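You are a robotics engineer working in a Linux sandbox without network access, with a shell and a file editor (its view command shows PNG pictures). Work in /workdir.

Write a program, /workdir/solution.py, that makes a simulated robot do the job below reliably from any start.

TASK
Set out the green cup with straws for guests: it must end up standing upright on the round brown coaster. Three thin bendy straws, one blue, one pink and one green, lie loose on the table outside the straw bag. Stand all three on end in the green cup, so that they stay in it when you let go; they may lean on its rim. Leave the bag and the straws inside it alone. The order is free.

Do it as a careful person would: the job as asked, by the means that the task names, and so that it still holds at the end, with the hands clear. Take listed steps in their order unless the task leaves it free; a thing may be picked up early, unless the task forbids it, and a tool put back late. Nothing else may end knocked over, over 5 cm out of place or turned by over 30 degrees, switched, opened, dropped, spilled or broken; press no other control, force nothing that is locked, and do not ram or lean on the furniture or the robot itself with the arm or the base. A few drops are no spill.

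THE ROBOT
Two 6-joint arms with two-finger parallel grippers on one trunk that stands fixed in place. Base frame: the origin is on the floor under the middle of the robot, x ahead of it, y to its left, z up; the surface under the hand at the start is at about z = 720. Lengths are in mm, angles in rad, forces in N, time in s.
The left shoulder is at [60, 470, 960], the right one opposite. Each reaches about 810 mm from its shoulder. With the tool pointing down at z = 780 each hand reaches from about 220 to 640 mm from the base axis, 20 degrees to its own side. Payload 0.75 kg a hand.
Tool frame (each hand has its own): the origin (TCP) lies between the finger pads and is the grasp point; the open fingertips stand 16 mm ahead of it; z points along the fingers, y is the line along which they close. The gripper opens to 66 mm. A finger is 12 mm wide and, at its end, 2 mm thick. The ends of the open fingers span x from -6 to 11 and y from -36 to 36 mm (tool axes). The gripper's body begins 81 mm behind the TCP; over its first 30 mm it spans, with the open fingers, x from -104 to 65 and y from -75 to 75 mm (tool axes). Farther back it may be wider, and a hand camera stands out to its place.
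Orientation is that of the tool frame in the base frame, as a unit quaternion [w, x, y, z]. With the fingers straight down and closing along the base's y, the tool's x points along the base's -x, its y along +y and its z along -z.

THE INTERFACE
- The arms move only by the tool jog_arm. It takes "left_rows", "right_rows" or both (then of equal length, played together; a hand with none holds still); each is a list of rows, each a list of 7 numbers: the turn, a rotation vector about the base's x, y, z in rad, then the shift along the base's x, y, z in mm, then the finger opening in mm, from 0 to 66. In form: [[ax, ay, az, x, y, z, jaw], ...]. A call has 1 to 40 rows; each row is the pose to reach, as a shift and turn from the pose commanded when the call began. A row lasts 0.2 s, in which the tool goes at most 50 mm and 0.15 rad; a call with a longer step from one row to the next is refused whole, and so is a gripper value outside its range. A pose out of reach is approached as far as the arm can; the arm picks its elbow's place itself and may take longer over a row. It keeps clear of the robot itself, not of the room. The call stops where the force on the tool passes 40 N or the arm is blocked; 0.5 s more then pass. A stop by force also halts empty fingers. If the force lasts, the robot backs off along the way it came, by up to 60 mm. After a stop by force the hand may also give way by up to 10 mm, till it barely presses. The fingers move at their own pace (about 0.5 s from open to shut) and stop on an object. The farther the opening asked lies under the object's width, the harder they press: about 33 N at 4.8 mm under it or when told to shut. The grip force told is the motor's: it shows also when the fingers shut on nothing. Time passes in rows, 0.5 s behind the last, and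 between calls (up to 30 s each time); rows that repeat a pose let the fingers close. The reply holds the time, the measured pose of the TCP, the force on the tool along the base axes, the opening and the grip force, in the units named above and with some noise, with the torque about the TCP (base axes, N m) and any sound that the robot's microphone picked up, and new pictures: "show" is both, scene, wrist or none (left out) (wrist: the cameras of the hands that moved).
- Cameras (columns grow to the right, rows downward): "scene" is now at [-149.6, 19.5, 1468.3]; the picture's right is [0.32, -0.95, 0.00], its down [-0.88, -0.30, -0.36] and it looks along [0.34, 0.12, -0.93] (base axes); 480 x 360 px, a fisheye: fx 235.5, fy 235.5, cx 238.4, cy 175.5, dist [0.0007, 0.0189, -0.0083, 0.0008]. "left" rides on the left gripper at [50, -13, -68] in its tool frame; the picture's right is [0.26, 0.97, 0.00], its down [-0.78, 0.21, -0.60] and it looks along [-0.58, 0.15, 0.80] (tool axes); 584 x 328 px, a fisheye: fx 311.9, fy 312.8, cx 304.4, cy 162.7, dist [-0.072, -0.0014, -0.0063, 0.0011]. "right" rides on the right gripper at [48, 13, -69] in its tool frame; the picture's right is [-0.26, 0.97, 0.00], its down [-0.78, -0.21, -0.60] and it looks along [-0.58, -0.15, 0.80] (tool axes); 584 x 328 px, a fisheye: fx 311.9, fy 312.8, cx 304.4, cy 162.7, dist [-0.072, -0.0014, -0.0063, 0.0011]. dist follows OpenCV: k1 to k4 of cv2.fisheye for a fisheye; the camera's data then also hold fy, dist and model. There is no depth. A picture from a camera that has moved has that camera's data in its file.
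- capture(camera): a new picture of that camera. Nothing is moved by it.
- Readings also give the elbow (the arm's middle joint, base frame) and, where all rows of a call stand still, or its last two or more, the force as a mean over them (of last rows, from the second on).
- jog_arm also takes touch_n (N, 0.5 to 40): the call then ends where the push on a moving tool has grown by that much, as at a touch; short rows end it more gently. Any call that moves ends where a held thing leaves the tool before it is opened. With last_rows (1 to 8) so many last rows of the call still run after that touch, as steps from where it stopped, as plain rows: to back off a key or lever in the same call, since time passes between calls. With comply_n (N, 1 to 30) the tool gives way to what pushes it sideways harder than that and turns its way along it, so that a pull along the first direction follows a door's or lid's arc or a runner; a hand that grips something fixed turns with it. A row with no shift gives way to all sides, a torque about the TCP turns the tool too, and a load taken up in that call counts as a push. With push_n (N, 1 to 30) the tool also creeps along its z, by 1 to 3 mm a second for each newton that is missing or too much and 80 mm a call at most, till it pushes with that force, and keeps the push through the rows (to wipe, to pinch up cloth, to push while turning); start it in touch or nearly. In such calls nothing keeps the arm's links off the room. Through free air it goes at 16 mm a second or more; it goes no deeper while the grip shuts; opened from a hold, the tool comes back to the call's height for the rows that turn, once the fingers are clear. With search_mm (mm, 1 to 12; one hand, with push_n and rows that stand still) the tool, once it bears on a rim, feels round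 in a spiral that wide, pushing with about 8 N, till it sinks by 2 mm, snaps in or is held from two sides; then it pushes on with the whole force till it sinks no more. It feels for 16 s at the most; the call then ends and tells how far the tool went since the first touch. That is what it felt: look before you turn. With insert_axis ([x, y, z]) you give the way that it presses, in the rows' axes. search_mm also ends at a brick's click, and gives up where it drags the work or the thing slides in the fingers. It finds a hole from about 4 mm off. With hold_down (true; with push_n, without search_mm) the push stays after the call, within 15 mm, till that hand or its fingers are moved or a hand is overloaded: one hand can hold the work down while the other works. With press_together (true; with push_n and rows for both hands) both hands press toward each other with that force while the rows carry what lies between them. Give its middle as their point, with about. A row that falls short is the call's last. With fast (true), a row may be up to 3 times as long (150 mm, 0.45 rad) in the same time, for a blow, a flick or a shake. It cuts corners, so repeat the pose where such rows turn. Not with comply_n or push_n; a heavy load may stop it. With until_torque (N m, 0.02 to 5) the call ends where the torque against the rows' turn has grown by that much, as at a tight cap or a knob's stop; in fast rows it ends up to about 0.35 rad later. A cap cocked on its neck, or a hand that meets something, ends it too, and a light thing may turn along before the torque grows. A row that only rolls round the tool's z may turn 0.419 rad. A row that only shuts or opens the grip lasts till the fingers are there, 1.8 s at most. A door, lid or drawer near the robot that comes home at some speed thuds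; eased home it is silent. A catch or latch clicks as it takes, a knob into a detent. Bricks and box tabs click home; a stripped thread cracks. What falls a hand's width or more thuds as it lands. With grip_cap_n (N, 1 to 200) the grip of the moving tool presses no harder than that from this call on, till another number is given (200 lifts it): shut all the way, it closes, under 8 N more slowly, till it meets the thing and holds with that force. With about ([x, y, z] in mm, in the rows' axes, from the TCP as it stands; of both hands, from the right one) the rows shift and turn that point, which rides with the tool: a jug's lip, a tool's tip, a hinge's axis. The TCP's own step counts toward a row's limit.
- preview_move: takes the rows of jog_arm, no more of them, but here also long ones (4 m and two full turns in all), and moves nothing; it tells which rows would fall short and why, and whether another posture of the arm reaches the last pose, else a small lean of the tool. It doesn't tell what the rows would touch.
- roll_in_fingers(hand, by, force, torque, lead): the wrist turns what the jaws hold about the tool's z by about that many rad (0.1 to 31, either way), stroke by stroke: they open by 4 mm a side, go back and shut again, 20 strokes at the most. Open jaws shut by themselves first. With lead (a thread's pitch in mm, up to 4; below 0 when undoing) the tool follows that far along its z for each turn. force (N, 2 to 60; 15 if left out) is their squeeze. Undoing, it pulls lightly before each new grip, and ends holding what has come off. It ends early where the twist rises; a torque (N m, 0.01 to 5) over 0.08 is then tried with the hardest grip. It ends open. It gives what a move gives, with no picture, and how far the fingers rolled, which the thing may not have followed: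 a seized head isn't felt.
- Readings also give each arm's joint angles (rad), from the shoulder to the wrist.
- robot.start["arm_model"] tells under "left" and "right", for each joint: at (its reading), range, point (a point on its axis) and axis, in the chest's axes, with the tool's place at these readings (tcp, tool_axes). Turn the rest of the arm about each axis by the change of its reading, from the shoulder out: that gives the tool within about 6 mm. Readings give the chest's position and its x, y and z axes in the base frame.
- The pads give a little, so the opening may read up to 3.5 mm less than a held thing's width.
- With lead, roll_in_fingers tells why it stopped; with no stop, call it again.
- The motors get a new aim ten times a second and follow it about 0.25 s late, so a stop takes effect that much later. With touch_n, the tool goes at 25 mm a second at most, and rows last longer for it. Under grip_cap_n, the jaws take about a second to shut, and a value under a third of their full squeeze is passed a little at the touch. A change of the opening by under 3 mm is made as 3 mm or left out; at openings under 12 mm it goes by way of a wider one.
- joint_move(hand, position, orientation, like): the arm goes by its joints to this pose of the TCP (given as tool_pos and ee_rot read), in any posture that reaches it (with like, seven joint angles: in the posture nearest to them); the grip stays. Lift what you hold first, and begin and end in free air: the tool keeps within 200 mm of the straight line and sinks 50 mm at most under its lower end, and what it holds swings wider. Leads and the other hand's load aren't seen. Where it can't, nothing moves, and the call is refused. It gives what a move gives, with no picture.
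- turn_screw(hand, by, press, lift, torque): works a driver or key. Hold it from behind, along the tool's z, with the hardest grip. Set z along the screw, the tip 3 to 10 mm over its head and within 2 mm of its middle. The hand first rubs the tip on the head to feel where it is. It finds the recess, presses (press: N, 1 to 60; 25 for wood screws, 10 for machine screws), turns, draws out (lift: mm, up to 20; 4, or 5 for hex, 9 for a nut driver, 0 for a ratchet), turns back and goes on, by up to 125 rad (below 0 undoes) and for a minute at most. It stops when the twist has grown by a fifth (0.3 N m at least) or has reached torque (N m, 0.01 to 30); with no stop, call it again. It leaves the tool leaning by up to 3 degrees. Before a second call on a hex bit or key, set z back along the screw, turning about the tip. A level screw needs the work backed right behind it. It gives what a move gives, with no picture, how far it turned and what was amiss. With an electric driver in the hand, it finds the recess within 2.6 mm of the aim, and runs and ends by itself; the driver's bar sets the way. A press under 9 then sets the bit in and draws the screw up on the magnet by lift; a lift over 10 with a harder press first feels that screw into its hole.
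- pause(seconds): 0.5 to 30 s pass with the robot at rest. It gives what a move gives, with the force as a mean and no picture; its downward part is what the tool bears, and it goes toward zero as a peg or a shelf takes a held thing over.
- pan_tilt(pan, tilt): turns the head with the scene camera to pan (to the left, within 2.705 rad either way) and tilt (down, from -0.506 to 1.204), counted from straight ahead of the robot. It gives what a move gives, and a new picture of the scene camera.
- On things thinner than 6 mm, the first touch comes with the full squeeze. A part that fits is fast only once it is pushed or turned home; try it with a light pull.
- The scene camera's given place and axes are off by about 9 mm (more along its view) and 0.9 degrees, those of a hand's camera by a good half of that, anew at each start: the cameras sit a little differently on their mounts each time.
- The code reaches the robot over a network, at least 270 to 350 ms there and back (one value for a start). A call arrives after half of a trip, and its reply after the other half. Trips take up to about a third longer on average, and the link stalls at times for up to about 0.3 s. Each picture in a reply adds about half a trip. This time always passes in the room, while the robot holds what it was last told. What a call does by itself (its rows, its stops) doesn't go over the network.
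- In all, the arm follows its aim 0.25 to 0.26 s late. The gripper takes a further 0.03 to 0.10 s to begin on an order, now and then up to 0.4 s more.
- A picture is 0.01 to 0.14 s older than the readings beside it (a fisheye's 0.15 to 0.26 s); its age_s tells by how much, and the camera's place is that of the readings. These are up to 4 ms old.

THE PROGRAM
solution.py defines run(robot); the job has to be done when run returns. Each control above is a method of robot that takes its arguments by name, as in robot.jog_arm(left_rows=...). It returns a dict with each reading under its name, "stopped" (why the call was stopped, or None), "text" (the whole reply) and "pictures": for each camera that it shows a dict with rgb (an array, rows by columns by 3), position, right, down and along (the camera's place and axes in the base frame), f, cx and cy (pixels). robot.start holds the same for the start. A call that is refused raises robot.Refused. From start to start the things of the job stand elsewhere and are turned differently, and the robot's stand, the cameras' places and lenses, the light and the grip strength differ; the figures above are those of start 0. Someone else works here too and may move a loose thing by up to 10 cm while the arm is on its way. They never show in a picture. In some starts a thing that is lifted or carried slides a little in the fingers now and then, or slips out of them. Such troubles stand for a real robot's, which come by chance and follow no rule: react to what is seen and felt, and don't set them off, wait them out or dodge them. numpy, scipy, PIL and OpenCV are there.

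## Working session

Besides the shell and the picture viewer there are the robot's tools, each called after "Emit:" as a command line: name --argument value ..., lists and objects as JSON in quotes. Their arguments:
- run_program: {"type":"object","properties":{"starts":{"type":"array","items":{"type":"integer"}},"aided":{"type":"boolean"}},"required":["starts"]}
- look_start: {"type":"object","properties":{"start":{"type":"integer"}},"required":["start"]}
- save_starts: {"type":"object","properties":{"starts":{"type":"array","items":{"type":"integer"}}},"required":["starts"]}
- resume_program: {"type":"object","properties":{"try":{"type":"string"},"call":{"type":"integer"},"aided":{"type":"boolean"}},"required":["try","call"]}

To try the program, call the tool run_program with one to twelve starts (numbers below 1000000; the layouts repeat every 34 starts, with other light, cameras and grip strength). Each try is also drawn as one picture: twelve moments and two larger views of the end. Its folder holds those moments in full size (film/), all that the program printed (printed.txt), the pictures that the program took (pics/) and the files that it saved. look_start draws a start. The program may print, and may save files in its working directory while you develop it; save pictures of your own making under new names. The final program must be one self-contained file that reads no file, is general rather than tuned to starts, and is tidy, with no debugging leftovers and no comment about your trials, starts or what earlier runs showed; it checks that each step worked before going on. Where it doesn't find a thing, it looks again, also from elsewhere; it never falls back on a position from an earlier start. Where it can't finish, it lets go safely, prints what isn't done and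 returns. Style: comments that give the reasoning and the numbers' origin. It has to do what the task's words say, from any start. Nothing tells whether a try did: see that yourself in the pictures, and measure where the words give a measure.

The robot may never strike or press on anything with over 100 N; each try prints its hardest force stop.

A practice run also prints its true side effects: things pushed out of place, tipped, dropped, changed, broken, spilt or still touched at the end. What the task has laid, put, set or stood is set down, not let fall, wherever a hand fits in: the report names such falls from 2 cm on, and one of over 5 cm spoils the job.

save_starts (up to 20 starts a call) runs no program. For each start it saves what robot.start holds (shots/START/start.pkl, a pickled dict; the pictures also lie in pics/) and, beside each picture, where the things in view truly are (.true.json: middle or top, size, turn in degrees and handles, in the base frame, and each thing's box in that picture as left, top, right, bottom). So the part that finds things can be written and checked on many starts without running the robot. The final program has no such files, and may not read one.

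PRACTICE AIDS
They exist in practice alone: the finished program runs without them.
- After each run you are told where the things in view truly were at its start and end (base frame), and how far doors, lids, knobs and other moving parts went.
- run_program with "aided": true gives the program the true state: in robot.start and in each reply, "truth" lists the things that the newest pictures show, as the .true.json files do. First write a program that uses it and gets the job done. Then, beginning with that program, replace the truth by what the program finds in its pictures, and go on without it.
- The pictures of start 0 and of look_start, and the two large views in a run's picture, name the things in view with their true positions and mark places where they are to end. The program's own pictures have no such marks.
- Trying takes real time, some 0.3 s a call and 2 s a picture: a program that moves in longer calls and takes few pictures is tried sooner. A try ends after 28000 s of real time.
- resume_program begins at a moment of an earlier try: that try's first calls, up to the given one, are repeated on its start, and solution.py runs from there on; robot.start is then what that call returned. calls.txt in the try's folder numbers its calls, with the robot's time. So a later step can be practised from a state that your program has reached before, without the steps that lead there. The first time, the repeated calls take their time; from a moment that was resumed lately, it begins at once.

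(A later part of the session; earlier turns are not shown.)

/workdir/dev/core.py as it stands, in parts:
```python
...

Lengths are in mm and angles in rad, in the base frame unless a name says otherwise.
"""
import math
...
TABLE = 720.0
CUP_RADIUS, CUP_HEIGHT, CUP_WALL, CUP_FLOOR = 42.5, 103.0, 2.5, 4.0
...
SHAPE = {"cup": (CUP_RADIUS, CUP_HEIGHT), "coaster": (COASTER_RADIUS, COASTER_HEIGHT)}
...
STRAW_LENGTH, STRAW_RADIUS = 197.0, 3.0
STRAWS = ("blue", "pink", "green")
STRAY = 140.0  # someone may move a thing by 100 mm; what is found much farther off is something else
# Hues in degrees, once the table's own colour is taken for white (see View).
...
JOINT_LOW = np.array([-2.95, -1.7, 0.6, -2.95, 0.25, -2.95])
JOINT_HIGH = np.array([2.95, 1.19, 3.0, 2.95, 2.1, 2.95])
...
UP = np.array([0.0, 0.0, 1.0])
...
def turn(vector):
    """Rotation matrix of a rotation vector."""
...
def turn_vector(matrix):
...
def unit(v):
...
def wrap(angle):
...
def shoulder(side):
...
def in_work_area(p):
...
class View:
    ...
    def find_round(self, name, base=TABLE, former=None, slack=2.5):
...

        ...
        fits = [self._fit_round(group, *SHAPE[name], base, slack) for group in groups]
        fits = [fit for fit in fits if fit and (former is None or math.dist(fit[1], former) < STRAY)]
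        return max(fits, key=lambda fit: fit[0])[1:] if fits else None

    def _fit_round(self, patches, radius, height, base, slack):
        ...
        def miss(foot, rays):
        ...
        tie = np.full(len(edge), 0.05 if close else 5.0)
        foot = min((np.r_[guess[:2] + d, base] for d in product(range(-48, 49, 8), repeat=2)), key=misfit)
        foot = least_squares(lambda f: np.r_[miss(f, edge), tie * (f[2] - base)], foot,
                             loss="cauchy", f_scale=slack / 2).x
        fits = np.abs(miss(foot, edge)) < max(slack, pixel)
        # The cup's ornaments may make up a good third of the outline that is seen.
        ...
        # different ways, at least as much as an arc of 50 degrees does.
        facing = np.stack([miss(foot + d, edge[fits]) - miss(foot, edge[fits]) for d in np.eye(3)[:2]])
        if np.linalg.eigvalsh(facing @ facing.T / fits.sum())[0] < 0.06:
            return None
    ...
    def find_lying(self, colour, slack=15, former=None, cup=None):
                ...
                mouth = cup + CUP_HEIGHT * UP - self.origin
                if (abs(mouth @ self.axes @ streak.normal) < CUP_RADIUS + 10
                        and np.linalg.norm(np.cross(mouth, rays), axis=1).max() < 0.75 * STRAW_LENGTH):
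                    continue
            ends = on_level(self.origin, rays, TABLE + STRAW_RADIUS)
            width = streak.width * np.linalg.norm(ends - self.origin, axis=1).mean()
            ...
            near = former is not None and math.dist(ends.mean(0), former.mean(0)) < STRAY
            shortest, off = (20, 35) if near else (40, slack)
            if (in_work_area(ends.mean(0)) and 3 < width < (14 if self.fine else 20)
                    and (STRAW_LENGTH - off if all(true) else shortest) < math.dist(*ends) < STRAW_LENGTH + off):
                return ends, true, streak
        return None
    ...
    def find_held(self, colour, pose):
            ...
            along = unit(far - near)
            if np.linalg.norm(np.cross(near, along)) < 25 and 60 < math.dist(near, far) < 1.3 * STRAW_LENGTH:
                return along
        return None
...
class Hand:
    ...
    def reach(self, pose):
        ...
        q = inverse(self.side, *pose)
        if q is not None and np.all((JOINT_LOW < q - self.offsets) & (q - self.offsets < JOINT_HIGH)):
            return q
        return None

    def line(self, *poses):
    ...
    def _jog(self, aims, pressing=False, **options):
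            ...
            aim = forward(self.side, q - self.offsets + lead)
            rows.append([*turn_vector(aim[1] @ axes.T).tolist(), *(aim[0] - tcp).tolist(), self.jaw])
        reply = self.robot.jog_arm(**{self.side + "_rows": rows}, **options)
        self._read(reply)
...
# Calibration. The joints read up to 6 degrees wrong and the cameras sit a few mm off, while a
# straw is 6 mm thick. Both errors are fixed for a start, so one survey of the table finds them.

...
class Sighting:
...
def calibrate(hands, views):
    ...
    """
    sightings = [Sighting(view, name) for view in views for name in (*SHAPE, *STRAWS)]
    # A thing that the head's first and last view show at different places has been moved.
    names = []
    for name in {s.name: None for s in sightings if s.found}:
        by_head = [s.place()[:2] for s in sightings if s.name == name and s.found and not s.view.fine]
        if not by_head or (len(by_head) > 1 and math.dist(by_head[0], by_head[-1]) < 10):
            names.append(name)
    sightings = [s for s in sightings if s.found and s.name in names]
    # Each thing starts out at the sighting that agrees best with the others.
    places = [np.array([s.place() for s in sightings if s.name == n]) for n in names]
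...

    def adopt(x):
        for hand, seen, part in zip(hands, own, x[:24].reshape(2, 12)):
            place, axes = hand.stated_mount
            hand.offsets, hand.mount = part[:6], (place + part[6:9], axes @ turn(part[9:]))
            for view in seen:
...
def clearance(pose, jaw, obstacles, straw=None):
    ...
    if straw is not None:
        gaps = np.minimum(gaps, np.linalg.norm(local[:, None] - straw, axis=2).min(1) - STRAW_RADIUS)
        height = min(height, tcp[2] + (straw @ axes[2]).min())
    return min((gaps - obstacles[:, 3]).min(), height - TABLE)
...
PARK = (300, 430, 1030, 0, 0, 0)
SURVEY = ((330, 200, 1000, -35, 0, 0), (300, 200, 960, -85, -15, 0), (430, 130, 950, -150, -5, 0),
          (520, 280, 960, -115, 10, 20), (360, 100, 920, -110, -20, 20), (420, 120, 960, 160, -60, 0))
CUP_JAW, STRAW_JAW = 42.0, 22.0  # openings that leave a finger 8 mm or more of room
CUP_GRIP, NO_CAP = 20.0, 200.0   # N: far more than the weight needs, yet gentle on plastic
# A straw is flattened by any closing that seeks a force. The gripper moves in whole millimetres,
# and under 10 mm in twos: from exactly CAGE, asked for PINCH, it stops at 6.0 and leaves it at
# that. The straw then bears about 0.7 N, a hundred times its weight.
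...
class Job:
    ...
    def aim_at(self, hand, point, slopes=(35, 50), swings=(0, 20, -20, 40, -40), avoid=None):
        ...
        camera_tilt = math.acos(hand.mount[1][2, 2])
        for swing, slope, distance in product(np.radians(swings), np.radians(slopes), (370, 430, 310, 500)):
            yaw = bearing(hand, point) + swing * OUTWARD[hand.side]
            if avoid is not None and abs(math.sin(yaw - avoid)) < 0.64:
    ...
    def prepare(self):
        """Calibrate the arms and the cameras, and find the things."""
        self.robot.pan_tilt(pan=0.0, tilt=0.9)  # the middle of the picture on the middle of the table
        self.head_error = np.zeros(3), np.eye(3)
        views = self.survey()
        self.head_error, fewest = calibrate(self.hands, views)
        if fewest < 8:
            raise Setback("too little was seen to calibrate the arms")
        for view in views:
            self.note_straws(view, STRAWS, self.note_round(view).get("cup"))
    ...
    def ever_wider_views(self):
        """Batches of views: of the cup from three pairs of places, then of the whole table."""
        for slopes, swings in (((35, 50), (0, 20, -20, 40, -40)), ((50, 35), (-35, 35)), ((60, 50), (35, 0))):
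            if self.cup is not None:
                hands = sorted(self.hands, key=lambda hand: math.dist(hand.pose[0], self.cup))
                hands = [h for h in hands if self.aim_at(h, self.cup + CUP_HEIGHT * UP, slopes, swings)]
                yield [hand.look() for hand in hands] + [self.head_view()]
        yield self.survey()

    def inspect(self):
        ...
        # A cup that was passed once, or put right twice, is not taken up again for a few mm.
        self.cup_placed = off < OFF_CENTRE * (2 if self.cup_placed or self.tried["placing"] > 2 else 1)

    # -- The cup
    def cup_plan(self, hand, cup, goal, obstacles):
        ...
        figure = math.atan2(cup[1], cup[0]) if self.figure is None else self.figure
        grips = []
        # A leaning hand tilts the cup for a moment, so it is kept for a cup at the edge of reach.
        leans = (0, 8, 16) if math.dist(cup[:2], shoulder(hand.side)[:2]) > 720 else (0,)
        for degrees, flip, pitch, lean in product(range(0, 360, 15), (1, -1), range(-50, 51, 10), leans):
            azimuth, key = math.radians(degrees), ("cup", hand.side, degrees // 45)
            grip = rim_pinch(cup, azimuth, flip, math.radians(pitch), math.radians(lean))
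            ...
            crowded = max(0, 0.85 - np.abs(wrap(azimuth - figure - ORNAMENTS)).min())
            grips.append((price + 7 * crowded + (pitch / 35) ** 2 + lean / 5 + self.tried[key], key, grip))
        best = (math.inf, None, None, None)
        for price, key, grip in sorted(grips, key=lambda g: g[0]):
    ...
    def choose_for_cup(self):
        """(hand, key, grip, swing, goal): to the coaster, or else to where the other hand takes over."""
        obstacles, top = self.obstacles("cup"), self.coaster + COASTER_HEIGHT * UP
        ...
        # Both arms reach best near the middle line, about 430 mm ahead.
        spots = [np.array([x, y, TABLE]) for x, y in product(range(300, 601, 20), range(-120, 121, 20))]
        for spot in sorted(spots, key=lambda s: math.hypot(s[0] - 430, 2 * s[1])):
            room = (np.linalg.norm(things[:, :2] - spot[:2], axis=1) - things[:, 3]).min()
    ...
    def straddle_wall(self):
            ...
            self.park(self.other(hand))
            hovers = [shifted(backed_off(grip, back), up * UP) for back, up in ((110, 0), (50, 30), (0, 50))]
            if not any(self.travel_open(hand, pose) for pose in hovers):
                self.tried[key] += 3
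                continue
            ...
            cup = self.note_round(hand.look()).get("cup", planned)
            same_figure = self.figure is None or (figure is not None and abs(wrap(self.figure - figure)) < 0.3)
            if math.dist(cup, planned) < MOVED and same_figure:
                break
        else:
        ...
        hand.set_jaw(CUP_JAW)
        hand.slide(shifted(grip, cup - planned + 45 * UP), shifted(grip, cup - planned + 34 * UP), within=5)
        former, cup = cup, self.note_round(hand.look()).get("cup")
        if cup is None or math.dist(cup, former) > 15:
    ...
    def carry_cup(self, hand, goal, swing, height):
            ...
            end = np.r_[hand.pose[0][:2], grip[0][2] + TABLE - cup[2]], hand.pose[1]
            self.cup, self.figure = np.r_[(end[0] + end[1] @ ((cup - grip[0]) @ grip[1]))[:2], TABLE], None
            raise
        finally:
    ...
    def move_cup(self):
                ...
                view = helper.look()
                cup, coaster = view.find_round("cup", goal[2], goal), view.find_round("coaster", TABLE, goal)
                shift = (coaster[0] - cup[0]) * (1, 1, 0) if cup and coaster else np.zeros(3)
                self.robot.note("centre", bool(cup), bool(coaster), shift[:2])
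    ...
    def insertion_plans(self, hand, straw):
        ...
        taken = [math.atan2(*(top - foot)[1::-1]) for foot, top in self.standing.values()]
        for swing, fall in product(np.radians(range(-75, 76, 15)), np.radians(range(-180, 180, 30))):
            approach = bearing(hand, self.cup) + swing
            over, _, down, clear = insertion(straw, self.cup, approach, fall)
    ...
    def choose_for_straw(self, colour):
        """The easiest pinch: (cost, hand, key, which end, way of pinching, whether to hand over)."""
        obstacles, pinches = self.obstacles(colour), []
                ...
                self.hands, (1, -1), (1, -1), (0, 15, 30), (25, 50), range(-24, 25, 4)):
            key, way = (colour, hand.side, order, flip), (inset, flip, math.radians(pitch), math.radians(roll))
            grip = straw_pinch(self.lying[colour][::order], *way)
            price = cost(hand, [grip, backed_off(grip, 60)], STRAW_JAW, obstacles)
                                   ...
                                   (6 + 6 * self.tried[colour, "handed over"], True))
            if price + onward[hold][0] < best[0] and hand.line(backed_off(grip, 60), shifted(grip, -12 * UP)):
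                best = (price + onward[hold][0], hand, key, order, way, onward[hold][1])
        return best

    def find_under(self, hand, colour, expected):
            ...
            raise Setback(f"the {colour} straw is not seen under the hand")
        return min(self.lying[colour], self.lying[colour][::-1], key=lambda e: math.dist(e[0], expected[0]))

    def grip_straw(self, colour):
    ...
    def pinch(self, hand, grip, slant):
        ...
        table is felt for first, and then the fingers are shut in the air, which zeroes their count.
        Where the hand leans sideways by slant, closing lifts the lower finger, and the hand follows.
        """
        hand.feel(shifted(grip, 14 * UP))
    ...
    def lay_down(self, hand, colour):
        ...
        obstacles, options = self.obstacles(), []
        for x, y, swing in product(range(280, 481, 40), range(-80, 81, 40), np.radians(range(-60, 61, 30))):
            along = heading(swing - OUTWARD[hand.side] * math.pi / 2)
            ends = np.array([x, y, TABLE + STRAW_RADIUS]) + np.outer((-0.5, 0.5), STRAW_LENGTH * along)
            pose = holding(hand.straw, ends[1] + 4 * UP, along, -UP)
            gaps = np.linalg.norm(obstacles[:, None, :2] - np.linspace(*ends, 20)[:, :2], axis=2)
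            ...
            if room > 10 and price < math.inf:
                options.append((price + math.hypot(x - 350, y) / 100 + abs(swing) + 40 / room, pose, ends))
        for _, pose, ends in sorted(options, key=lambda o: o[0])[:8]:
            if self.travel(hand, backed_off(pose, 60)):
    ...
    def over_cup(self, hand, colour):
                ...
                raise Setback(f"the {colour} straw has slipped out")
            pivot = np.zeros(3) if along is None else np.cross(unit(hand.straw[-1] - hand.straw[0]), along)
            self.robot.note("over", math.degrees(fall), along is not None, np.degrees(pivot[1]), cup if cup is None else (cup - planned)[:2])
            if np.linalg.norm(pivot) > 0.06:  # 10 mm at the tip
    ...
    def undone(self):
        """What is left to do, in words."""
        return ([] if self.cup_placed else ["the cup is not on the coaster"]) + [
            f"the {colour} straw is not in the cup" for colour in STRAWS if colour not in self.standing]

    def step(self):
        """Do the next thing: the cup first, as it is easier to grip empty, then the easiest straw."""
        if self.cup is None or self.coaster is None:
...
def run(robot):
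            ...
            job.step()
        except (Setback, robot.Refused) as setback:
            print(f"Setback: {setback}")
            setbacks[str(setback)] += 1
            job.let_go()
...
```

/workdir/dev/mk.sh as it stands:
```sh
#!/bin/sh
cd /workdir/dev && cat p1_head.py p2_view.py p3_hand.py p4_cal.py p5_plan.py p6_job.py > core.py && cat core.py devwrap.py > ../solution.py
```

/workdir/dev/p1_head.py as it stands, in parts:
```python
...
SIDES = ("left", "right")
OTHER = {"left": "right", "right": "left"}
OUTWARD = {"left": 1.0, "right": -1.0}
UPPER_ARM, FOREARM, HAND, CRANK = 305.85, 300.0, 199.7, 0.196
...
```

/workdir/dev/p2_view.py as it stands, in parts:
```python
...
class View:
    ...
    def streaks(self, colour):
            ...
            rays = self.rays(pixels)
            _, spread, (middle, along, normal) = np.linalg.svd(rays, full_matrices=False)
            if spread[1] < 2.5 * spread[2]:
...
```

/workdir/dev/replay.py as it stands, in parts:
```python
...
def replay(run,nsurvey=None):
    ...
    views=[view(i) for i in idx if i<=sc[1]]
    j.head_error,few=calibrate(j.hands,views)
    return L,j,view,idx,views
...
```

```bash
cd /workdir/dev && cat > tidy.py <<'EOF'
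def edit(f,*pairs):
    s=open(f).read()
    for a,b in pairs:
        assert s.count(a)==1,(f,a,s.count(a))
        s=s.replace(a,b)
    open(f,'w').write(s)

edit('p1_head.py',
('''Lengths are in mm and angles in rad, in the base frame unless a name says otherwise.
''','''The hands first survey the table, which finds the things and calibrates the arms. The cup is then
carried by its wall, and each straw is pinched near an end, turned upright and lowered into the cup
while the other hand watches. After every step the cameras tell what is done and what is left.

Lengths are in mm and angles in rad, in the base frame unless a name says otherwise.
'''),
("STRAY = 140.0  # someone may move a thing by 100 mm; what is found much farther off is something else",
 "STRAY = 140.0  # someone may move a thing by 100 mm; a find much farther off is something else"))

edit('p2_view.py',
("""        fits = [fit for fit in fits if fit and (former is None or math.dist(fit[1], former) < STRAY)]
""","""        fits = [f for f in fits if f and (former is None or math.dist(f[1], former) < STRAY)]
"""),
("""        foot = min((np.r_[guess[:2] + d, base] for d in product(range(-48, 49, 8), repeat=2)), key=misfit)
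        foot = least_squares(lambda f: np.r_[miss(f, edge), tie * (f[2] - base)], foot,
                             loss="cauchy", f_scale=slack / 2).x
""","""        feet = [np.r_[guess[:2] + d, base] for d in product(range(-48, 49, 8), repeat=2)]
        foot = least_squares(lambda f: np.r_[miss(f, edge), tie * (f[2] - base)],
                             min(feet, key=misfit), loss="cauchy", f_scale=slack / 2).x
"""),
("""        facing = np.stack([miss(foot + d, edge[fits]) - miss(foot, edge[fits]) for d in np.eye(3)[:2]])
""","""        facing = np.stack([miss(foot + d, edge) - miss(foot, edge) for d in np.eye(3)[:2]])[:, fits]
"""),
("""                if (abs(mouth @ self.axes @ streak.normal) < CUP_RADIUS + 10
                        and np.linalg.norm(np.cross(mouth, rays), axis=1).max() < 0.75 * STRAW_LENGTH):
                    continue
""","""                beside = abs(mouth @ self.axes @ streak.normal)
                farthest = np.linalg.norm(np.cross(mouth, rays), axis=1).max()
                if beside < CUP_RADIUS + 10 and farthest < 0.75 * STRAW_LENGTH:
                    continue
"""),
("""            shortest, off = (20, 35) if near else (40, slack)
            if (in_work_area(ends.mean(0)) and 3 < width < (14 if self.fine else 20)
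                    and (STRAW_LENGTH - off if all(true) else shortest) < math.dist(*ends) < STRAW_LENGTH + off):
""","""            piece, off = (20, 35) if near else (40, slack)
            shortest = STRAW_LENGTH - off if all(true) else piece
            if (in_work_area(ends.mean(0)) and 3 < width < (14 if self.fine else 20)
                    and shortest < math.dist(*ends) < STRAW_LENGTH + off):
"""),
("""            if np.linalg.norm(np.cross(near, along)) < 25 and 60 < math.dist(near, far) < 1.3 * STRAW_LENGTH:
""","""            beside = np.linalg.norm(np.cross(near, along))
            if beside < 25 and 60 < math.dist(near, far) < 1.3 * STRAW_LENGTH:
"""))

edit('p3_hand.py',
("""        if q is not None and np.all((JOINT_LOW < q - self.offsets) & (q - self.offsets < JOINT_HIGH)):
            return q
        return None
""","""        if q is None or np.any((q - self.offsets < JOINT_LOW) | (q - self.offsets > JOINT_HIGH)):
            return None
        return q
"""),
("""            rows.append([*turn_vector(aim[1] @ axes.T).tolist(), *(aim[0] - tcp).tolist(), self.jaw])
""","""            rows.append(np.r_[turn_vector(aim[1] @ axes.T), aim[0] - tcp, self.jaw].tolist())
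"""))

edit('p4_cal.py',
("# straw is 6 mm thick. Both errors are fixed for a start, so one survey of the table finds them.",
 "# straw is 6 mm thick. Both errors stay the same throughout, so one survey of the table finds them."),
("""    sightings = [Sighting(view, name) for view in views for name in (*SHAPE, *STRAWS)]
""","""    sightings = [Sighting(view, name) for view in views for name in (*SHAPE, *STRAWS)]
    sightings = [s for s in sightings if s.found]

    def check_support():
        # Each sighting fixes two or three numbers, and an arm has twelve unknowns.
        if min(sum(s.view.camera == hand.side for s in sightings) for hand in hands) < 8:
            raise Setback("too little was seen to calibrate the arms")

"""),
("""    for name in {s.name: None for s in sightings if s.found}:
        by_head = [s.place()[:2] for s in sightings if s.name == name and s.found and not s.view.fine]
""","""    for name in dict.fromkeys(s.name for s in sightings):
        by_head = [s.place()[:2] for s in sightings if s.name == name and not s.view.fine]
"""),
("""    sightings = [s for s in sightings if s.found and s.name in names]
""","""    sightings = [s for s in sightings if s.name in names]
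    check_support()
"""),
("""    adopt(x)
    fewest = min(sum(s.view.camera == hand.side for s in sightings) for hand in hands)
    return (x[24:27], turn(x[27:30])), fewest
""","""    adopt(x)
    check_support()
    return x[24:27], turn(x[27:30])
"""))

edit('p5_plan.py',
("""        gaps = np.minimum(gaps, np.linalg.norm(local[:, None] - straw, axis=2).min(1) - STRAW_RADIUS)
""","""        to_straw = np.linalg.norm(local[:, None] - straw, axis=2).min(1)
        gaps = np.minimum(gaps, to_straw - STRAW_RADIUS)
"""))

edit('p6_job.py',
("""SURVEY = ((330, 200, 1000, -35, 0, 0), (300, 200, 960, -85, -15, 0), (430, 130, 950, -150, -5, 0),
          (520, 280, 960, -115, 10, 20), (360, 100, 920, -110, -20, 20), (420, 120, 960, 160, -60, 0))
CUP_JAW, STRAW_JAW = 42.0, 22.0  # openings that leave a finger 8 mm or more of room
""","""SURVEY = ((330, 200, 1000, -35, 0, 0), (300, 200, 960, -85, -15, 0),
          (430, 130, 950, -150, -5, 0), (520, 280, 960, -115, 10, 20),
          (360, 100, 920, -110, -20, 20), (420, 120, 960, 160, -60, 0))
CUP_JAW = 42.0                   # the inner finger then goes down halfway to the cup's middle
STRAW_JAW = 22.0                 # 8 mm of room a side, yet narrow enough between two straws
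"""),
("""        for swing, slope, distance in product(np.radians(swings), np.radians(slopes), (370, 430, 310, 500)):
""","""        distances = (370, 430, 310, 500)  # far enough for cup and straws to fit between the fingers
        for swing, slope, distance in product(np.radians(swings), np.radians(slopes), distances):
"""),
("""        self.robot.pan_tilt(pan=0.0, tilt=0.9)  # the middle of the picture on the middle of the table
""","""        self.robot.pan_tilt(pan=0.0, tilt=0.9)  # this centres the picture on the table
"""),
("""        self.head_error, fewest = calibrate(self.hands, views)
        if fewest < 8:
            raise Setback("too little was seen to calibrate the arms")
""","""        self.head_error = calibrate(self.hands, views)
"""),
("""        for slopes, swings in (((35, 50), (0, 20, -20, 40, -40)), ((50, 35), (-35, 35)), ((60, 50), (35, 0))):
            if self.cup is not None:
                hands = sorted(self.hands, key=lambda hand: math.dist(hand.pose[0], self.cup))
                hands = [h for h in hands if self.aim_at(h, self.cup + CUP_HEIGHT * UP, slopes, swings)]
""","""        for slopes, swings in (((35, 50), (0, 20, -20, 40, -40)), ((50, 35), (-35, 35)),
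                               ((60, 50), (35, 0))):
            if self.cup is not None:
                mouth = self.cup + CUP_HEIGHT * UP
                hands = sorted(self.hands, key=lambda hand: math.dist(hand.pose[0], self.cup))
                hands = [hand for hand in hands if self.aim_at(hand, mouth, slopes, swings)]
"""),
("""        self.cup_placed = off < OFF_CENTRE * (2 if self.cup_placed or self.tried["placing"] > 2 else 1)
""","""        lenient = self.cup_placed or self.tried["placing"] > 2
        self.cup_placed = off < OFF_CENTRE * (2 if lenient else 1)
"""),
("""        grips = []
        # A leaning hand tilts the cup for a moment, so it is kept for a cup at the edge of reach.
        leans = (0, 8, 16) if math.dist(cup[:2], shoulder(hand.side)[:2]) > 720 else (0,)
        for degrees, flip, pitch, lean in product(range(0, 360, 15), (1, -1), range(-50, 51, 10), leans):
""","""        # Beyond a pitch of 50 degrees, a finger's tapering edge lies too flat to dip into the cup.
        # A leaning hand jerks the cup askew as it closes, and might flick it away if it leant
        # farther; so leaning is kept for a cup at the edge of reach.
        pitches, grips = range(-50, 51, 10), []
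        leans = (0, 8, 16) if math.dist(cup[:2], shoulder(hand.side)[:2]) > 720 else (0,)
        for degrees, flip, pitch, lean in product(range(0, 360, 15), (1, -1), pitches, leans):
"""),
("""            grips.append((price + 7 * crowded + (pitch / 35) ** 2 + lean / 5 + self.tried[key], key, grip))
""","""            price += 7 * crowded + (pitch / 35) ** 2 + lean / 5 + self.tried[key]
            grips.append((price, key, grip))
"""),
('''"""(hand, key, grip, swing, goal): to the coaster, or else to where the other hand takes over."""''',
 '''"""(hand, key, grip, swing, goal): to the coaster, or to where the other hand takes over."""'''),
("""        spots = [np.array([x, y, TABLE]) for x, y in product(range(300, 601, 20), range(-120, 121, 20))]
""","""        spots = np.array(list(product(range(300, 601, 20), range(-120, 121, 20), [TABLE])))
"""),
("""            hovers = [shifted(backed_off(grip, back), up * UP) for back, up in ((110, 0), (50, 30), (0, 50))]
""","""            hovers = [shifted(backed_off(grip, back), up * UP)
                      for back, up in ((110, 0), (50, 30), (0, 50))]
"""),
("""            same_figure = self.figure is None or (figure is not None and abs(wrap(self.figure - figure)) < 0.3)
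""","""            same_figure = self.figure is None or (
                figure is not None and abs(wrap(self.figure - figure)) < 0.3)
"""),
("""        hand.slide(shifted(grip, cup - planned + 45 * UP), shifted(grip, cup - planned + 34 * UP), within=5)
""","""        hand.slide(*(shifted(grip, cup - planned + up * UP) for up in (45, 34)), within=5)
"""),
("""            self.cup, self.figure = np.r_[(end[0] + end[1] @ ((cup - grip[0]) @ grip[1]))[:2], TABLE], None
""","""            foot = end[0] + end[1] @ ((cup - grip[0]) @ grip[1])
            self.cup, self.figure = np.r_[foot[:2], TABLE], None
"""),
("""                cup, coaster = view.find_round("cup", goal[2], goal), view.find_round("coaster", TABLE, goal)
""","""                cup = view.find_round("cup", goal[2], goal)
                coaster = view.find_round("coaster", TABLE, goal)
"""),
("""        for swing, fall in product(np.radians(range(-75, 76, 15)), np.radians(range(-180, 180, 30))):
""","""        for swing, fall in np.radians(list(product(range(-75, 76, 15), range(-180, 180, 30)))):
"""),
('''"""The easiest pinch: (cost, hand, key, which end, way of pinching, whether to hand over)."""''',
 '''"""The easiest pinch: (cost, hand, key, which end, which way, whether to hand over)."""'''),
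("""            key, way = (colour, hand.side, order, flip), (inset, flip, math.radians(pitch), math.radians(roll))
""","""            key = colour, hand.side, order, flip
            way = inset, flip, math.radians(pitch), math.radians(roll)
"""),
("""            if price + onward[hold][0] < best[0] and hand.line(backed_off(grip, 60), shifted(grip, -12 * UP)):
                best = (price + onward[hold][0], hand, key, order, way, onward[hold][1])
""","""            extra, hand_over = onward[hold]
            if price + extra < best[0] and hand.line(backed_off(grip, 60), shifted(grip, -12 * UP)):
                best = (price + extra, hand, key, order, way, hand_over)
"""),
("""        return min(self.lying[colour], self.lying[colour][::-1], key=lambda e: math.dist(e[0], expected[0]))
""","""        ends = self.lying[colour]
        return min(ends, ends[::-1], key=lambda e: math.dist(e[0], expected[0]))
"""),
("""        Where the hand leans sideways by slant, closing lifts the lower finger, and the hand follows.
""","""        Where the hand leans sideways by slant, each closing lifts the lower finger off the table,
        and the hand sinks to make up for it.
"""),
("""        for x, y, swing in product(range(280, 481, 40), range(-80, 81, 40), np.radians(range(-60, 61, 30))):
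""","""        swings = np.radians(range(-60, 61, 30))
        for x, y, swing in product(range(280, 481, 40), range(-80, 81, 40), swings):
"""),
("""            ends = np.array([x, y, TABLE + STRAW_RADIUS]) + np.outer((-0.5, 0.5), STRAW_LENGTH * along)
""","""            ends = (x, y, TABLE + STRAW_RADIUS) + np.outer((-0.5, 0.5), STRAW_LENGTH * along)
"""),
("""                options.append((price + math.hypot(x - 350, y) / 100 + abs(swing) + 40 / room, pose, ends))
""","""                price += math.hypot(x - 350, y) / 100 + abs(swing) + 40 / room
                options.append((price, pose, ends))
"""),
("""            pivot = np.zeros(3) if along is None else np.cross(unit(hand.straw[-1] - hand.straw[0]), along)
""","""            assumed = unit(hand.straw[-1] - hand.straw[0])
            pivot = np.zeros(3) if along is None else np.cross(assumed, along)
"""),
("""        return ([] if self.cup_placed else ["the cup is not on the coaster"]) + [
            f"the {colour} straw is not in the cup" for colour in STRAWS if colour not in self.standing]
""","""        straws = [f"the {c} straw is not in the cup" for c in STRAWS if c not in self.standing]
        return straws if self.cup_placed else ["the cup is not on the coaster", *straws]
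"""),
('''"""Do the next thing: the cup first, as it is easier to grip empty, then the easiest straw."""''',
 '''"""Do the next thing: first the cup, which is best gripped empty, then the easiest straw."""'''),
("""        except (Setback, robot.Refused) as setback:
            print(f"Setback: {setback}")
""","""        except (Setback, robot.Refused, ValueError) as setback:  # the last: a fit broke down
            print(f"Setback: {setback}")
"""))
EOF
python3 tidy.py && sed -i 's/j.head_error,few=calibrate/j.head_error=calibrate/' replay.py && cat > final.sh <<'EOF'
#!/bin/bash
cd /workdir/dev && ./mk.sh && grep -v 'self\.robot\.note(' core.py > final.py && cp final.py ../solution.py
EOF
chmod +x final.sh && ./final.sh && awk 'length>100 {print FILENAME":"FNR": "length}' final.py; python3 -m pyflakes final.py 2>&1 | head; python3 -c "
import ast;ast.parse(open('final.py').read())"; wc -l final.py; grep -n -i -E "trial|start [0-9]|debug|todo|pickle|open\(|note\(" final.py; python3 replay.py 038_start29 032_start27; python3 t_plan.py 12 16 17
```

```text
python3.13: No module named pyflakes
1566 final.py
1024:    def travel_open(self, hand, pose):
1036:        return self.travel_open(hand, (np.array([x, s * y, z], float), axes))
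1060:            if clearance(pose, OPEN, obstacles) > 40 and self.travel_open(hand, pose):
1242:            if not any(self.travel_open(hand, pose) for pose in hovers):
1380:            if not any(self.travel_open(hand, pose) for pose in hovers):
038_start29
s    5  -9    1  -8 |l    6  -9    2  -8 |l    -       -    |l    -       3  -8 |l    5 -12    1  -8 |l    6 -10    -    |l    5  -9    2  -8 |r    4  -9    1  -9 |r    -       -    |r    5  -8    -    |r    4  -7    1 -11 |r    -      -0 -10 |r    4  -9    1  -9 |s    5  -9    3 -10 |
032_start27
s    8   1    8  -0 |l   11   1    6   0 |l   13   0    7   1 |l    -       6   0 |l   10  -1    7   1 |l    9   2    6   1 |l   11  -0    6  -0 |r    8   1    6  -1 |r    -       7  -1 |r    9   3    6  -1 |r    7  -1    7  -1 |r    9   1    7  -1 |r   10   3    6  -1 |s    8   1    8  -0 |
12 l tilt 10 sw 0 RELAY | 0.9r i25 p0 r0 c0.3 sw30 f30 | 1.0r i25 p15 r0 c0.2 sw15 f-30 | 2.2r i25 p15 r0 c1.3 sw-15 f60 | 5s
16 r tilt 50 sw -45  | 0.9r i25 p0 r0 c0.3 sw30 f30 | 3.4l i25 p30 r0 c2.0 sw-15 f90 | 4.7r i25 p15 r-12 c0.2 sw15 f-30 | 3s
17 l tilt 40 sw 0  | 1.5r i25 p0 r0 c0.4 sw30 f30 | 2.7r i25 p30 r0 c0.2 sw15 f-30 | 5.9r i25 p0 r-12 c1.5 sw30 f90 | 7s
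```

```bash
cd /workdir/dev && python3 - <<'EOF'
import ast,re,collections
src=open('final.py').read(); t=ast.parse(src); words=collections.Counter(re.findall(r'[A-Za-z_]\w*',src))
names=set()
for n in ast.walk(t):
    if isinstance(n,(ast.FunctionDef,ast.ClassDef)): names.add(n.name)
    if isinstance(n,ast.Name) and isinstance(n.ctx,ast.Store): names.add(n.id)
    if isinstance(n,ast.Attribute) and isinstance(n.ctx,ast.Store): names.add(n.attr)
    if isinstance(n,ast.alias): names.add((n.asname or n.name))
print('once only:',[n for n in names if words[n]<2])
for f in ast.walk(t):
    if isinstance(f,ast.FunctionDef):
        st={n.id for n in ast.walk(f) if isinstance(n,ast.Name) and isinstance(n.ctx,ast.Store)}|{a.arg for a in f.args.args}
        ld={n.id for n in ast.walk(f) if isinstance(n,ast.Name) and isinstance(n.ctx,ast.Load)}
        u=st-ld-{'_','self'}
        if u: print(f.name,u)
EOF
cmp final.py ../solution.py && ls ../shots | sort -n | tail -2
```

```text
once only: ['run', 'OTHER']
streaks {'along', 'middle'}
32
33
```

```bash
cd /workdir/dev && python3 - <<'EOF'
exec(open('tidy.py').read().split("edit('p1_head.py'")[0])
edit('p1_head.py',('OTHER = {"left": "right", "right": "left"}\n',''))
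edit('p2_view.py',("_, spread, (middle, along, normal) = np.linalg.svd","_, spread, (_, _, normal) = np.linalg.svd"))
EOF
./final.sh && python3 -c "exec(open('/workdir/solution.py').read())" && md5sum ../solution.py
```

```text
6600d179ae7aafde1056c4184bd0f1ee  ../solution.py
```

Emit:
run_program --starts '[103,139,176,216,254,289,331,366,403,439,474,512]'

```text
start 103: the program ran to its end; ended at 779 s after 386 calls; force stops 0; side effects: none; picture: runs/039_start103/film.png
truly, at the start (base frame, mm): green straw cup middle [620.0, 204.0, 772.0], turned 142.0 degrees; coaster middle [537.0, 10.0, 723.0], turned -29.0 degrees; short bendy straw middle [454.0, 240.0, 723.0], turned -34.0 degrees; short bendy straw middle [367.0, 33.0, 723.0], turned 61.0 degrees; short bendy straw middle [428.0, -170.0, 723.0], turned -130.0 degrees; tumbler middle [603.0, -250.0, 766.0], turned -90.0 degrees; far loop of the green cup middle [577.0, 204.0, 793.0], turned to 0.0 degrees (shut 0.0, open 160.0); tumbler middle [713.0, -240.0, 766.0], turned -90.0 degrees; teaspoon middle [583.0, -370.0, 727.0], turned -10.0 degrees; tumbler middle [718.0, -340.0, 766.0], turned -90.0 degrees; straw bag middle [654.0, 382.0, 731.0]
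truly, at the end (base frame, mm): green straw cup middle [530.0, 14.0, 778.0], turned 49.0 degrees; coaster middle [537.0, 10.0, 723.0], turned -28.0 degrees; short bendy straw middle [540.0, -14.0, 811.0], turned 116.0 degrees; short bendy straw middle [555.0, 25.0, 811.0], turned 59.0 degrees; short bendy straw middle [559.0, -2.0, 811.0], turned -4.0 degrees; teaspoon middle [583.0, -370.0, 727.0], turned -10.0 degrees; sponge middle [573.0, -620.0, 736.0]
truly, parts that move: far loop of the green cup turns from 0 (shut) to 160 (open) degrees: 0 at the start, 0 to 2.8 on the way, 1.1 at the end; near loop of the green cup turns from 0 (shut) to 160 (open) degrees: 0 at the start, 0 to 3.8 on the way, 3.1 at the end
Setback: the cup is not under the hand any more
Done.

start 139: the program ran to its end; ended at 681 s after 317 calls; force stops 0; side effects: none; picture: runs/039_start139/film.png
truly, at the start (base frame, mm): green straw cup middle [602.0, 286.0, 772.0], turned 53.0 degrees; coaster middle [592.0, 76.0, 723.0], turned 123.0 degrees; short bendy straw middle [306.0, -87.0, 723.0], turned -43.0 degrees; short bendy straw middle [473.0, -25.0, 723.0], turned 170.0 degrees; short bendy straw middle [525.0, -168.0, 723.0], turned -45.0 degrees; far loop of the green cup middle [601.0, 329.0, 793.0], turned to 0.0 degrees (shut 0.0, open 160.0); near loop of the green cup middle [617.0, 235.0, 793.0], turned to 0.0 degrees (shut 0.0, open 160.0); straw bag middle [440.0, 485.0, 731.0]; tumbler middle [779.0, -69.0, 766.0], turned -45.0 degrees
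truly, at the end (base frame, mm): green straw cup middle [584.0, 77.0, 778.0], turned 63.0 degrees; coaster middle [592.0, 76.0, 723.0], turned 123.0 degrees; short bendy straw middle [586.0, 49.0, 812.0], turned -72.0 degrees; short bendy straw middle [616.0, 74.0, 811.0], turned 25.0 degrees; short bendy straw middle [571.0, 64.0, 810.0], turned 25.0 degrees; straw bag middle [440.0, 485.0, 731.0]
truly, parts that move: far loop of the green cup turns from 0 (shut) to 160 (open) degrees: 0 at the start, 0 to 1.6 on the way, 1.4 at the end; near loop of the green cup turns from 0 (shut) to 160 (open) degrees: 0 at the start, 0 to 2.1 on the way, 1.2 at the end
Done.

start 176: the program ran to its end; ended at 511 s after 252 calls; force stops 0; side effects: none; picture: runs/039_start176/film.png
truly, at the start (base frame, mm): green straw cup middle [609.0, 166.0, 772.0], turned -102.0 degrees; coaster middle [492.0, -28.0, 723.0], turned -47.0 degrees; short bendy straw middle [365.0, 156.0, 723.0], turned -72.0 degrees; short bendy straw middle [321.0, -25.0, 723.0], turned -4.0 degrees; short bendy straw middle [294.0, -190.0, 723.0], turned -90.0 degrees; near loop of the green cup middle [574.0, 206.0, 793.0], turned to 0.0 degrees (shut 0.0, open 160.0); tumbler middle [544.0, -300.0, 766.0], turned -90.0 degrees; straw bag middle [704.0, 332.0, 731.0]; tumbler middle [654.0, -290.0, 766.0], turned -90.0 degrees
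truly, at the end (base frame, mm): green straw cup middle [499.0, -34.0, 778.0], turned -100.0 degrees; coaster middle [492.0, -28.0, 723.0], turned -47.0 degrees; short bendy straw middle [495.0, -57.0, 810.0], turned 98.0 degrees; green cup top [491.0, -34.0, 730.0], turned -100.0 degrees; short bendy straw middle [501.0, -12.0, 810.0], turned -130.0 degrees; short bendy straw middle [518.0, -28.0, 813.0], turned -152.0 degrees; teaspoon middle [524.0, -420.0, 727.0], turned -10.0 degrees; tumbler middle [544.0, -300.0, 766.0], turned -90.0 degrees; water jug middle [644.0, -550.0, 825.0], turned -110.0 degrees; sponge middle [514.0, -670.0, 736.0]
truly, parts that move: near loop of the green cup turns from 0 (shut) to 160 (open) degrees: 0 at the start, 0 to 2.6 on the way, 2.1 at the end; far loop of the green cup turns from 0 (shut) to 160 (open) degrees: 0 at the start, 0 to 4.7 on the way, 3 at the end
Done.

start 216: the program ran to its end; ended at 634 s after 301 calls; force stops 0; side effects: none; picture: runs/039_start216/film.png
truly, at the start (base frame, mm): green straw cup middle [543.0, 174.0, 772.0], turned 114.0 degrees; coaster middle [598.0, -167.0, 723.0], turned -41.0 degrees; short bendy straw middle [387.0, 104.0, 723.0], turned 42.0 degrees; short bendy straw middle [330.0, -157.0, 723.0], turned 109.0 degrees; short bendy straw middle [378.0, -240.0, 723.0], turned -90.0 degrees; far loop of the green cup middle [504.0, 194.0, 793.0], turned to 0.0 degrees (shut 0.0, open 160.0); tumbler middle [628.0, -350.0, 766.0], turned -90.0 degrees; tumbler middle [738.0, -340.0, 766.0], turned -90.0 degrees
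truly, at the end (base frame, mm): green straw cup middle [593.0, -171.0, 778.0], turned 124.0 degrees; coaster middle [598.0, -167.0, 723.0], turned -40.0 degrees; short bendy straw middle [592.0, -143.0, 811.0], turned -94.0 degrees; short bendy straw middle [625.0, -157.0, 814.0], turned 32.0 degrees; short bendy straw middle [617.0, -180.0, 810.0], turned 143.0 degrees; tumbler middle [628.0, -350.0, 766.0], turned -90.0 degrees; far loop of the green cup middle [552.0, -158.0, 799.0], turned to 1.6 degrees (shut 0.0, open 160.0)
truly, parts that move: far loop of the green cup turns from 0 (shut) to 160 (open) degrees: 0 at the start, 0 to 2 on the way, 1.6 at the end; near loop of the green cup turns from 0 (shut) to 160 (open) degrees: 0 at the start, 0 to 8.8 on the way, 8.7 at the end
Done.

start 254: the program ran to its end; ended at 537 s after 257 calls; force stops 0; side effects: none; picture: runs/039_start254/film.png
truly, at the start (base frame, mm): green straw cup middle [534.0, 92.0, 772.0], turned 146.0 degrees; coaster middle [566.0, -119.0, 723.0], turned -123.0 degrees; short bendy straw middle [394.0, 219.0, 723.0], turned 81.0 degrees; green cup top [537.0, 99.0, 724.0], turned 146.0 degrees; short bendy straw middle [225.0, -176.0, 723.0], turned 82.0 degrees; short bendy straw middle [472.0, -261.0, 723.0], turned -178.0 degrees; far loop of the green cup middle [491.0, 89.0, 793.0], turned to 0.0 degrees (shut 0.0, open 160.0); straw bag middle [654.0, 282.0, 731.0]
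truly, at the end (base frame, mm): green straw cup middle [555.0, -120.0, 778.0], turned 101.0 degrees; coaster middle [566.0, -119.0, 723.0], turned -123.0 degrees; short bendy straw middle [546.0, -97.0, 812.0], turned 98.0 degrees; short bendy straw middle [587.0, -125.0, 812.0], turned -19.0 degrees; short bendy straw middle [579.0, -97.0, 812.0], turned 21.0 degrees
truly, parts that move: far loop of the green cup turns from 0 (shut) to 160 (open) degrees: 0 at the start, 0 to 1.1 on the way, 1 at the end; near loop of the green cup turns from 0 (shut) to 160 (open) degrees: 0 at the start, 0 to 0.4 on the way, 0.4 at the end
Done.

start 289: the program ran to its end; ended at 540 s after 247 calls; force stops 0; side effects: none; picture: runs/039_start289/film.png
truly, at the start (base frame, mm): green straw cup middle [393.0, 209.0, 772.0], turned 49.0 degrees; coaster middle [449.0, -97.0, 723.0], turned -71.0 degrees; short bendy straw middle [280.0, 234.0, 723.0], turned -91.0 degrees; green cup top [399.0, 205.0, 724.0], turned 49.0 degrees; short bendy straw middle [241.0, -53.0, 723.0], turned -18.0 degrees; short bendy straw middle [238.0, -190.0, 723.0], turned -90.0 degrees; far loop of the green cup middle [395.0, 252.0, 793.0], turned to 0.0 degrees (shut 0.0, open 160.0); near loop of the green cup middle [403.0, 158.0, 793.0], turned to 0.0 degrees (shut 0.0, open 160.0); straw bag middle [654.0, 332.0, 731.0]; tumbler middle [488.0, -300.0, 766.0], turned -90.0 degrees
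truly, at the end (base frame, mm): green straw cup middle [439.0, -98.0, 778.0], turned 78.0 degrees; coaster middle [449.0, -97.0, 723.0], turned -71.0 degrees; short bendy straw middle [472.0, -95.0, 811.0], turned -19.0 degrees; green cup top [446.0, -98.0, 730.0], turned 78.0 degrees; short bendy straw middle [456.0, -74.0, 812.0], turned 39.0 degrees; short bendy straw middle [434.0, -77.0, 811.0], turned -81.0 degrees; teaspoon middle [468.0, -420.0, 727.0], turned -10.0 degrees; tumbler middle [488.0, -300.0, 766.0], turned -90.0 degrees; water jug middle [588.0, -550.0, 825.0], turned -110.0 degrees; tumbler middle [603.0, -390.0, 766.0], turned -90.0 degrees; sponge middle [458.0, -670.0, 736.0]; lid middle [608.0, -710.0, 998.0], turned -90.0 degrees; tumbler middle [598.0, -290.0, 766.0], turned -90.0 degrees; lid middle [518.0, -800.0, 951.0], turned -90.0 degrees; far loop of the green cup middle [419.0, -58.0, 799.0], turned to 3.5 degrees (shut 0.0, open 160.0)
truly, parts that move: far loop of the green cup turns from 0 (shut) to 160 (open) degrees: 0 at the start, 0 to 3.5 on the way, 3.5 at the end; near loop of the green cup turns from 0 (shut) to 160 (open) degrees: 0 at the start, 0 to 4.8 on the way, 4.3 at the end
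Done.

start 331: the program ran to its end; ended at 508 s after 253 calls; force stops 0; side effects: none; picture: runs/039_start331/film.png
truly, at the start (base frame, mm): green straw cup middle [464.0, 154.0, 772.0], turned 42.0 degrees; coaster middle [538.0, -27.0, 723.0], turned 31.0 degrees; short bendy straw middle [359.0, 181.0, 723.0], turned -91.0 degrees; short bendy straw middle [268.0, 37.0, 723.0], turned -44.0 degrees; short bendy straw middle [298.0, -140.0, 723.0], turned -90.0 degrees; far loop of the green cup middle [472.0, 196.0, 793.0], turned to 0.0 degrees (shut 0.0, open 160.0); tumbler middle [548.0, -250.0, 766.0], turned -90.0 degrees; tumbler middle [658.0, -240.0, 766.0], turned -90.0 degrees; straw bag middle [704.0, 382.0, 731.0]
truly, at the end (base frame, mm): green straw cup middle [535.0, -25.0, 778.0], turned 66.0 degrees; coaster middle [538.0, -27.0, 723.0], turned 31.0 degrees; short bendy straw middle [561.0, -11.0, 811.0], turned 57.0 degrees; short bendy straw middle [556.0, -40.0, 817.0], turned -33.0 degrees; short bendy straw middle [565.0, -37.0, 811.0], turned -177.0 degrees; teaspoon middle [528.0, -370.0, 727.0], turned -10.0 degrees; sponge middle [518.0, -620.0, 736.0]; tumbler middle [548.0, -250.0, 766.0], turned -90.0 degrees; water jug middle [649.0, -500.0, 825.0], turned -110.0 degrees; lid middle [668.0, -660.0, 998.0], turned -90.0 degrees
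truly, parts that move: far loop of the green cup turns from 0 (shut) to 160 (open) degrees: 0 at the start, 0 to 0.8 on the way, 0.8 at the end; near loop of the green cup turns from 0 (shut) to 160 (open) degrees: 0 at the start, 0 to 1.7 on the way, 1.6 at the end
Done.

start 366: the program ran to its end; ended at 551 s after 263 calls; force stops 0; side effects: none; picture: runs/039_start366/film.png
truly, at the start (base frame, mm): green straw cup middle [676.0, 217.0, 772.0], turned 160.0 degrees; coaster middle [495.0, -6.0, 723.0], turned -5.0 degrees; short bendy straw middle [394.0, 150.0, 723.0], turned 69.0 degrees; green cup top [678.0, 225.0, 724.0], turned 160.0 degrees; short bendy straw middle [293.0, -183.0, 723.0], turned -74.0 degrees; short bendy straw middle [352.0, -140.0, 723.0], turned -90.0 degrees; tumbler middle [602.0, -250.0, 766.0], turned -90.0 degrees; far loop of the green cup middle [636.0, 204.0, 793.0], turned to 0.0 degrees (shut 0.0, open 160.0); teaspoon middle [582.0, -370.0, 727.0], turned -10.0 degrees; tumbler middle [712.0, -240.0, 766.0], turned -90.0 degrees; tumbler middle [717.0, -340.0, 766.0], turned -90.0 degrees; straw bag middle [704.0, 382.0, 731.0]
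truly, at the end (base frame, mm): green straw cup middle [487.0, -7.0, 778.0], turned 125.0 degrees; coaster middle [495.0, -6.0, 723.0], turned -5.0 degrees; short bendy straw middle [518.0, 5.0, 812.0], turned -14.0 degrees; green cup top [493.0, -2.0, 730.0], turned 125.0 degrees; short bendy straw middle [504.0, -17.0, 817.0], turned -26.0 degrees; short bendy straw middle [502.0, 19.0, 810.0], turned -111.0 degrees; teaspoon middle [582.0, -370.0, 727.0], turned -10.0 degrees; sponge middle [572.0, -620.0, 736.0]
truly, parts that move: far loop of the green cup turns from 0 (shut) to 160 (open) degrees: 0 at the start, 0 to 3.5 on the way, 2.2 at the end; near loop of the green cup turns from 0 (shut) to 160 (open) degrees: 0 at the start, 0 to 3.8 on the way, 2.4 at the end
Done.

start 403: the program ran to its end; ended at 556 s after 280 calls; force stops 0; side effects: none; picture: runs/039_start403/film.png
truly, at the start (base frame, mm): green straw cup middle [535.0, 64.0, 772.0], turned 132.0 degrees; coaster middle [626.0, -126.0, 723.0], turned -73.0 degrees; short bendy straw middle [310.0, 107.0, 723.0], turned -55.0 degrees; green cup top [540.0, 70.0, 724.0], turned 132.0 degrees; short bendy straw middle [325.0, -163.0, 723.0], turned 8.0 degrees; short bendy straw middle [510.0, -420.0, 723.0], turned -106.0 degrees; far loop of the green cup middle [493.0, 71.0, 793.0], turned to 0.0 degrees (shut 0.0, open 160.0); straw bag middle [654.0, 332.0, 731.0]; tumbler middle [670.0, -421.0, 766.0], turned -90.0 degrees
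truly, at the end (base frame, mm): green straw cup middle [616.0, -131.0, 778.0], turned 122.0 degrees; coaster middle [627.0, -126.0, 723.0], turned -73.0 degrees; short bendy straw middle [616.0, -151.0, 811.0], turned -79.0 degrees; short bendy straw middle [632.0, -151.0, 812.0], turned -38.0 degrees; short bendy straw middle [646.0, -134.0, 811.0], turned -173.0 degrees
truly, parts that move: far loop of the green cup turns from 0 (shut) to 160 (open) degrees: 0 at the start, 0 to 2.5 on the way, 2.5 at the end; near loop of the green cup turns from 0 (shut) to 160 (open) degrees: 0 at the start, 0 to 0 on the way, 0 at the end
Done.

start 439: the program ran to its end; ended at 494 s after 238 calls; force stops 0; side effects: none; picture: runs/039_start439/film.png
truly, at the start (base frame, mm): green straw cup middle [608.0, 227.0, 772.0], turned -155.0 degrees; coaster middle [504.0, 16.0, 723.0], turned -2.0 degrees; short bendy straw middle [432.0, 195.0, 723.0], turned -85.0 degrees; short bendy straw middle [277.0, -13.0, 723.0], turned 146.0 degrees; short bendy straw middle [549.0, -171.0, 723.0], turned 9.0 degrees; far loop of the green cup middle [589.0, 188.0, 793.0], turned to 0.0 degrees (shut 0.0, open 160.0); near loop of the green cup middle [619.0, 278.0, 793.0], turned to 0.0 degrees (shut 0.0, open 160.0); straw bag middle [654.0, 382.0, 731.0]
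truly, at the end (base frame, mm): green straw cup middle [506.0, 7.0, 778.0], turned -156.0 degrees; coaster middle [504.0, 16.0, 723.0], turned -2.0 degrees; short bendy straw middle [530.0, 8.0, 815.0], turned -178.0 degrees; green cup top [502.0, 13.0, 730.0], turned -156.0 degrees; short bendy straw middle [515.0, -6.0, 810.0], turned 126.0 degrees; short bendy straw middle [507.0, 38.0, 811.0], turned -124.0 degrees
truly, parts that move: far loop of the green cup turns from 0 (shut) to 160 (open) degrees: 0 at the start, 0 to 0.1 on the way, 0.1 at the end; near loop of the green cup turns from 0 (shut) to 160 (open) degrees: 0 at the start, 0 to 0.3 on the way, 0.3 at the end
Done.

start 474: the program ran to its end; ended at 541 s after 269 calls; force stops 0; side effects: none; picture: runs/039_start474/film.png
truly, at the start (base frame, mm): green straw cup middle [511.0, 140.0, 772.0], turned -92.0 degrees; coaster middle [530.0, -43.0, 723.0], turned -49.0 degrees; short bendy straw middle [338.0, 213.0, 723.0], turned 122.0 degrees; short bendy straw middle [323.0, -64.0, 723.0], turned 82.0 degrees; short bendy straw middle [357.0, -140.0, 723.0], turned -90.0 degrees; near loop of the green cup middle [470.0, 173.0, 793.0], turned to 0.0 degrees (shut 0.0, open 160.0); tumbler middle [607.0, -250.0, 766.0], turned -90.0 degrees; straw bag middle [704.0, 382.0, 731.0]
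truly, at the end (base frame, mm): green straw cup middle [542.0, -40.0, 778.0], turned -83.0 degrees; coaster middle [530.0, -43.0, 723.0], turned -49.0 degrees; short bendy straw middle [514.0, -55.0, 811.0], turned 53.0 degrees; short bendy straw middle [554.0, -28.0, 811.0], turned 55.0 degrees; short bendy straw middle [556.0, -53.0, 811.0], turned -7.0 degrees; teaspoon middle [587.0, -370.0, 727.0], turned -10.0 degrees; sponge middle [577.0, -620.0, 736.0]
truly, parts that move: near loop of the green cup turns from 0 (shut) to 160 (open) degrees: 0 at the start, 0 to 2.6 on the way, 2.6 at the end; far loop of the green cup turns from 0 (shut) to 160 (open) degrees: 0 at the start, 0 to 4.1 on the way, 1.1 at the end
Done.

start 512: the program ran to its end; ended at 583 s after 290 calls; force stops 0; side effects: none; picture: runs/039_start512/film.png
truly, at the start (base frame, mm): green straw cup middle [678.0, 142.0, 772.0], turned 141.0 degrees; coaster middle [481.0, -5.0, 723.0], turned 63.0 degrees; short bendy straw middle [386.0, 235.0, 723.0], turned 69.0 degrees; short bendy straw middle [341.0, 38.0, 723.0], turned 50.0 degrees; short bendy straw middle [292.0, -140.0, 723.0], turned -90.0 degrees; straw bag middle [654.0, 382.0, 731.0]; tumbler middle [542.0, -250.0, 766.0], turned -90.0 degrees; tumbler middle [652.0, -240.0, 766.0], turned -90.0 degrees; teaspoon middle [522.0, -370.0, 727.0], turned -10.0 degrees
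truly, at the end (base frame, mm): green straw cup middle [475.0, -13.0, 778.0], turned 155.0 degrees; coaster middle [481.0, -6.0, 723.0], turned 63.0 degrees; short bendy straw middle [502.0, -4.0, 811.0], turned -20.0 degrees; green cup top [477.0, -6.0, 730.0], turned 155.0 degrees; short bendy straw middle [488.0, 14.0, 810.0], turned 57.0 degrees; short bendy straw middle [489.0, -29.0, 812.0], turned 148.0 degrees; teaspoon middle [522.0, -370.0, 727.0], turned -10.0 degrees; sponge middle [512.0, -620.0, 736.0]; tumbler middle [542.0, -250.0, 766.0], turned -90.0 degrees; water jug middle [643.0, -500.0, 825.0], turned -110.0 degrees; lid middle [662.0, -660.0, 998.0], turned -90.0 degrees
truly, parts that move: far loop of the green cup turns from 0 (shut) to 160 (open) degrees: 0 at the start, 0 to 5.4 on the way, 3.1 at the end; near loop of the green cup turns from 0 (shut) to 160 (open) degrees: 1.5 at the start, 1.5 to 1.5 on the way, 1.5 at the end
Done.
```

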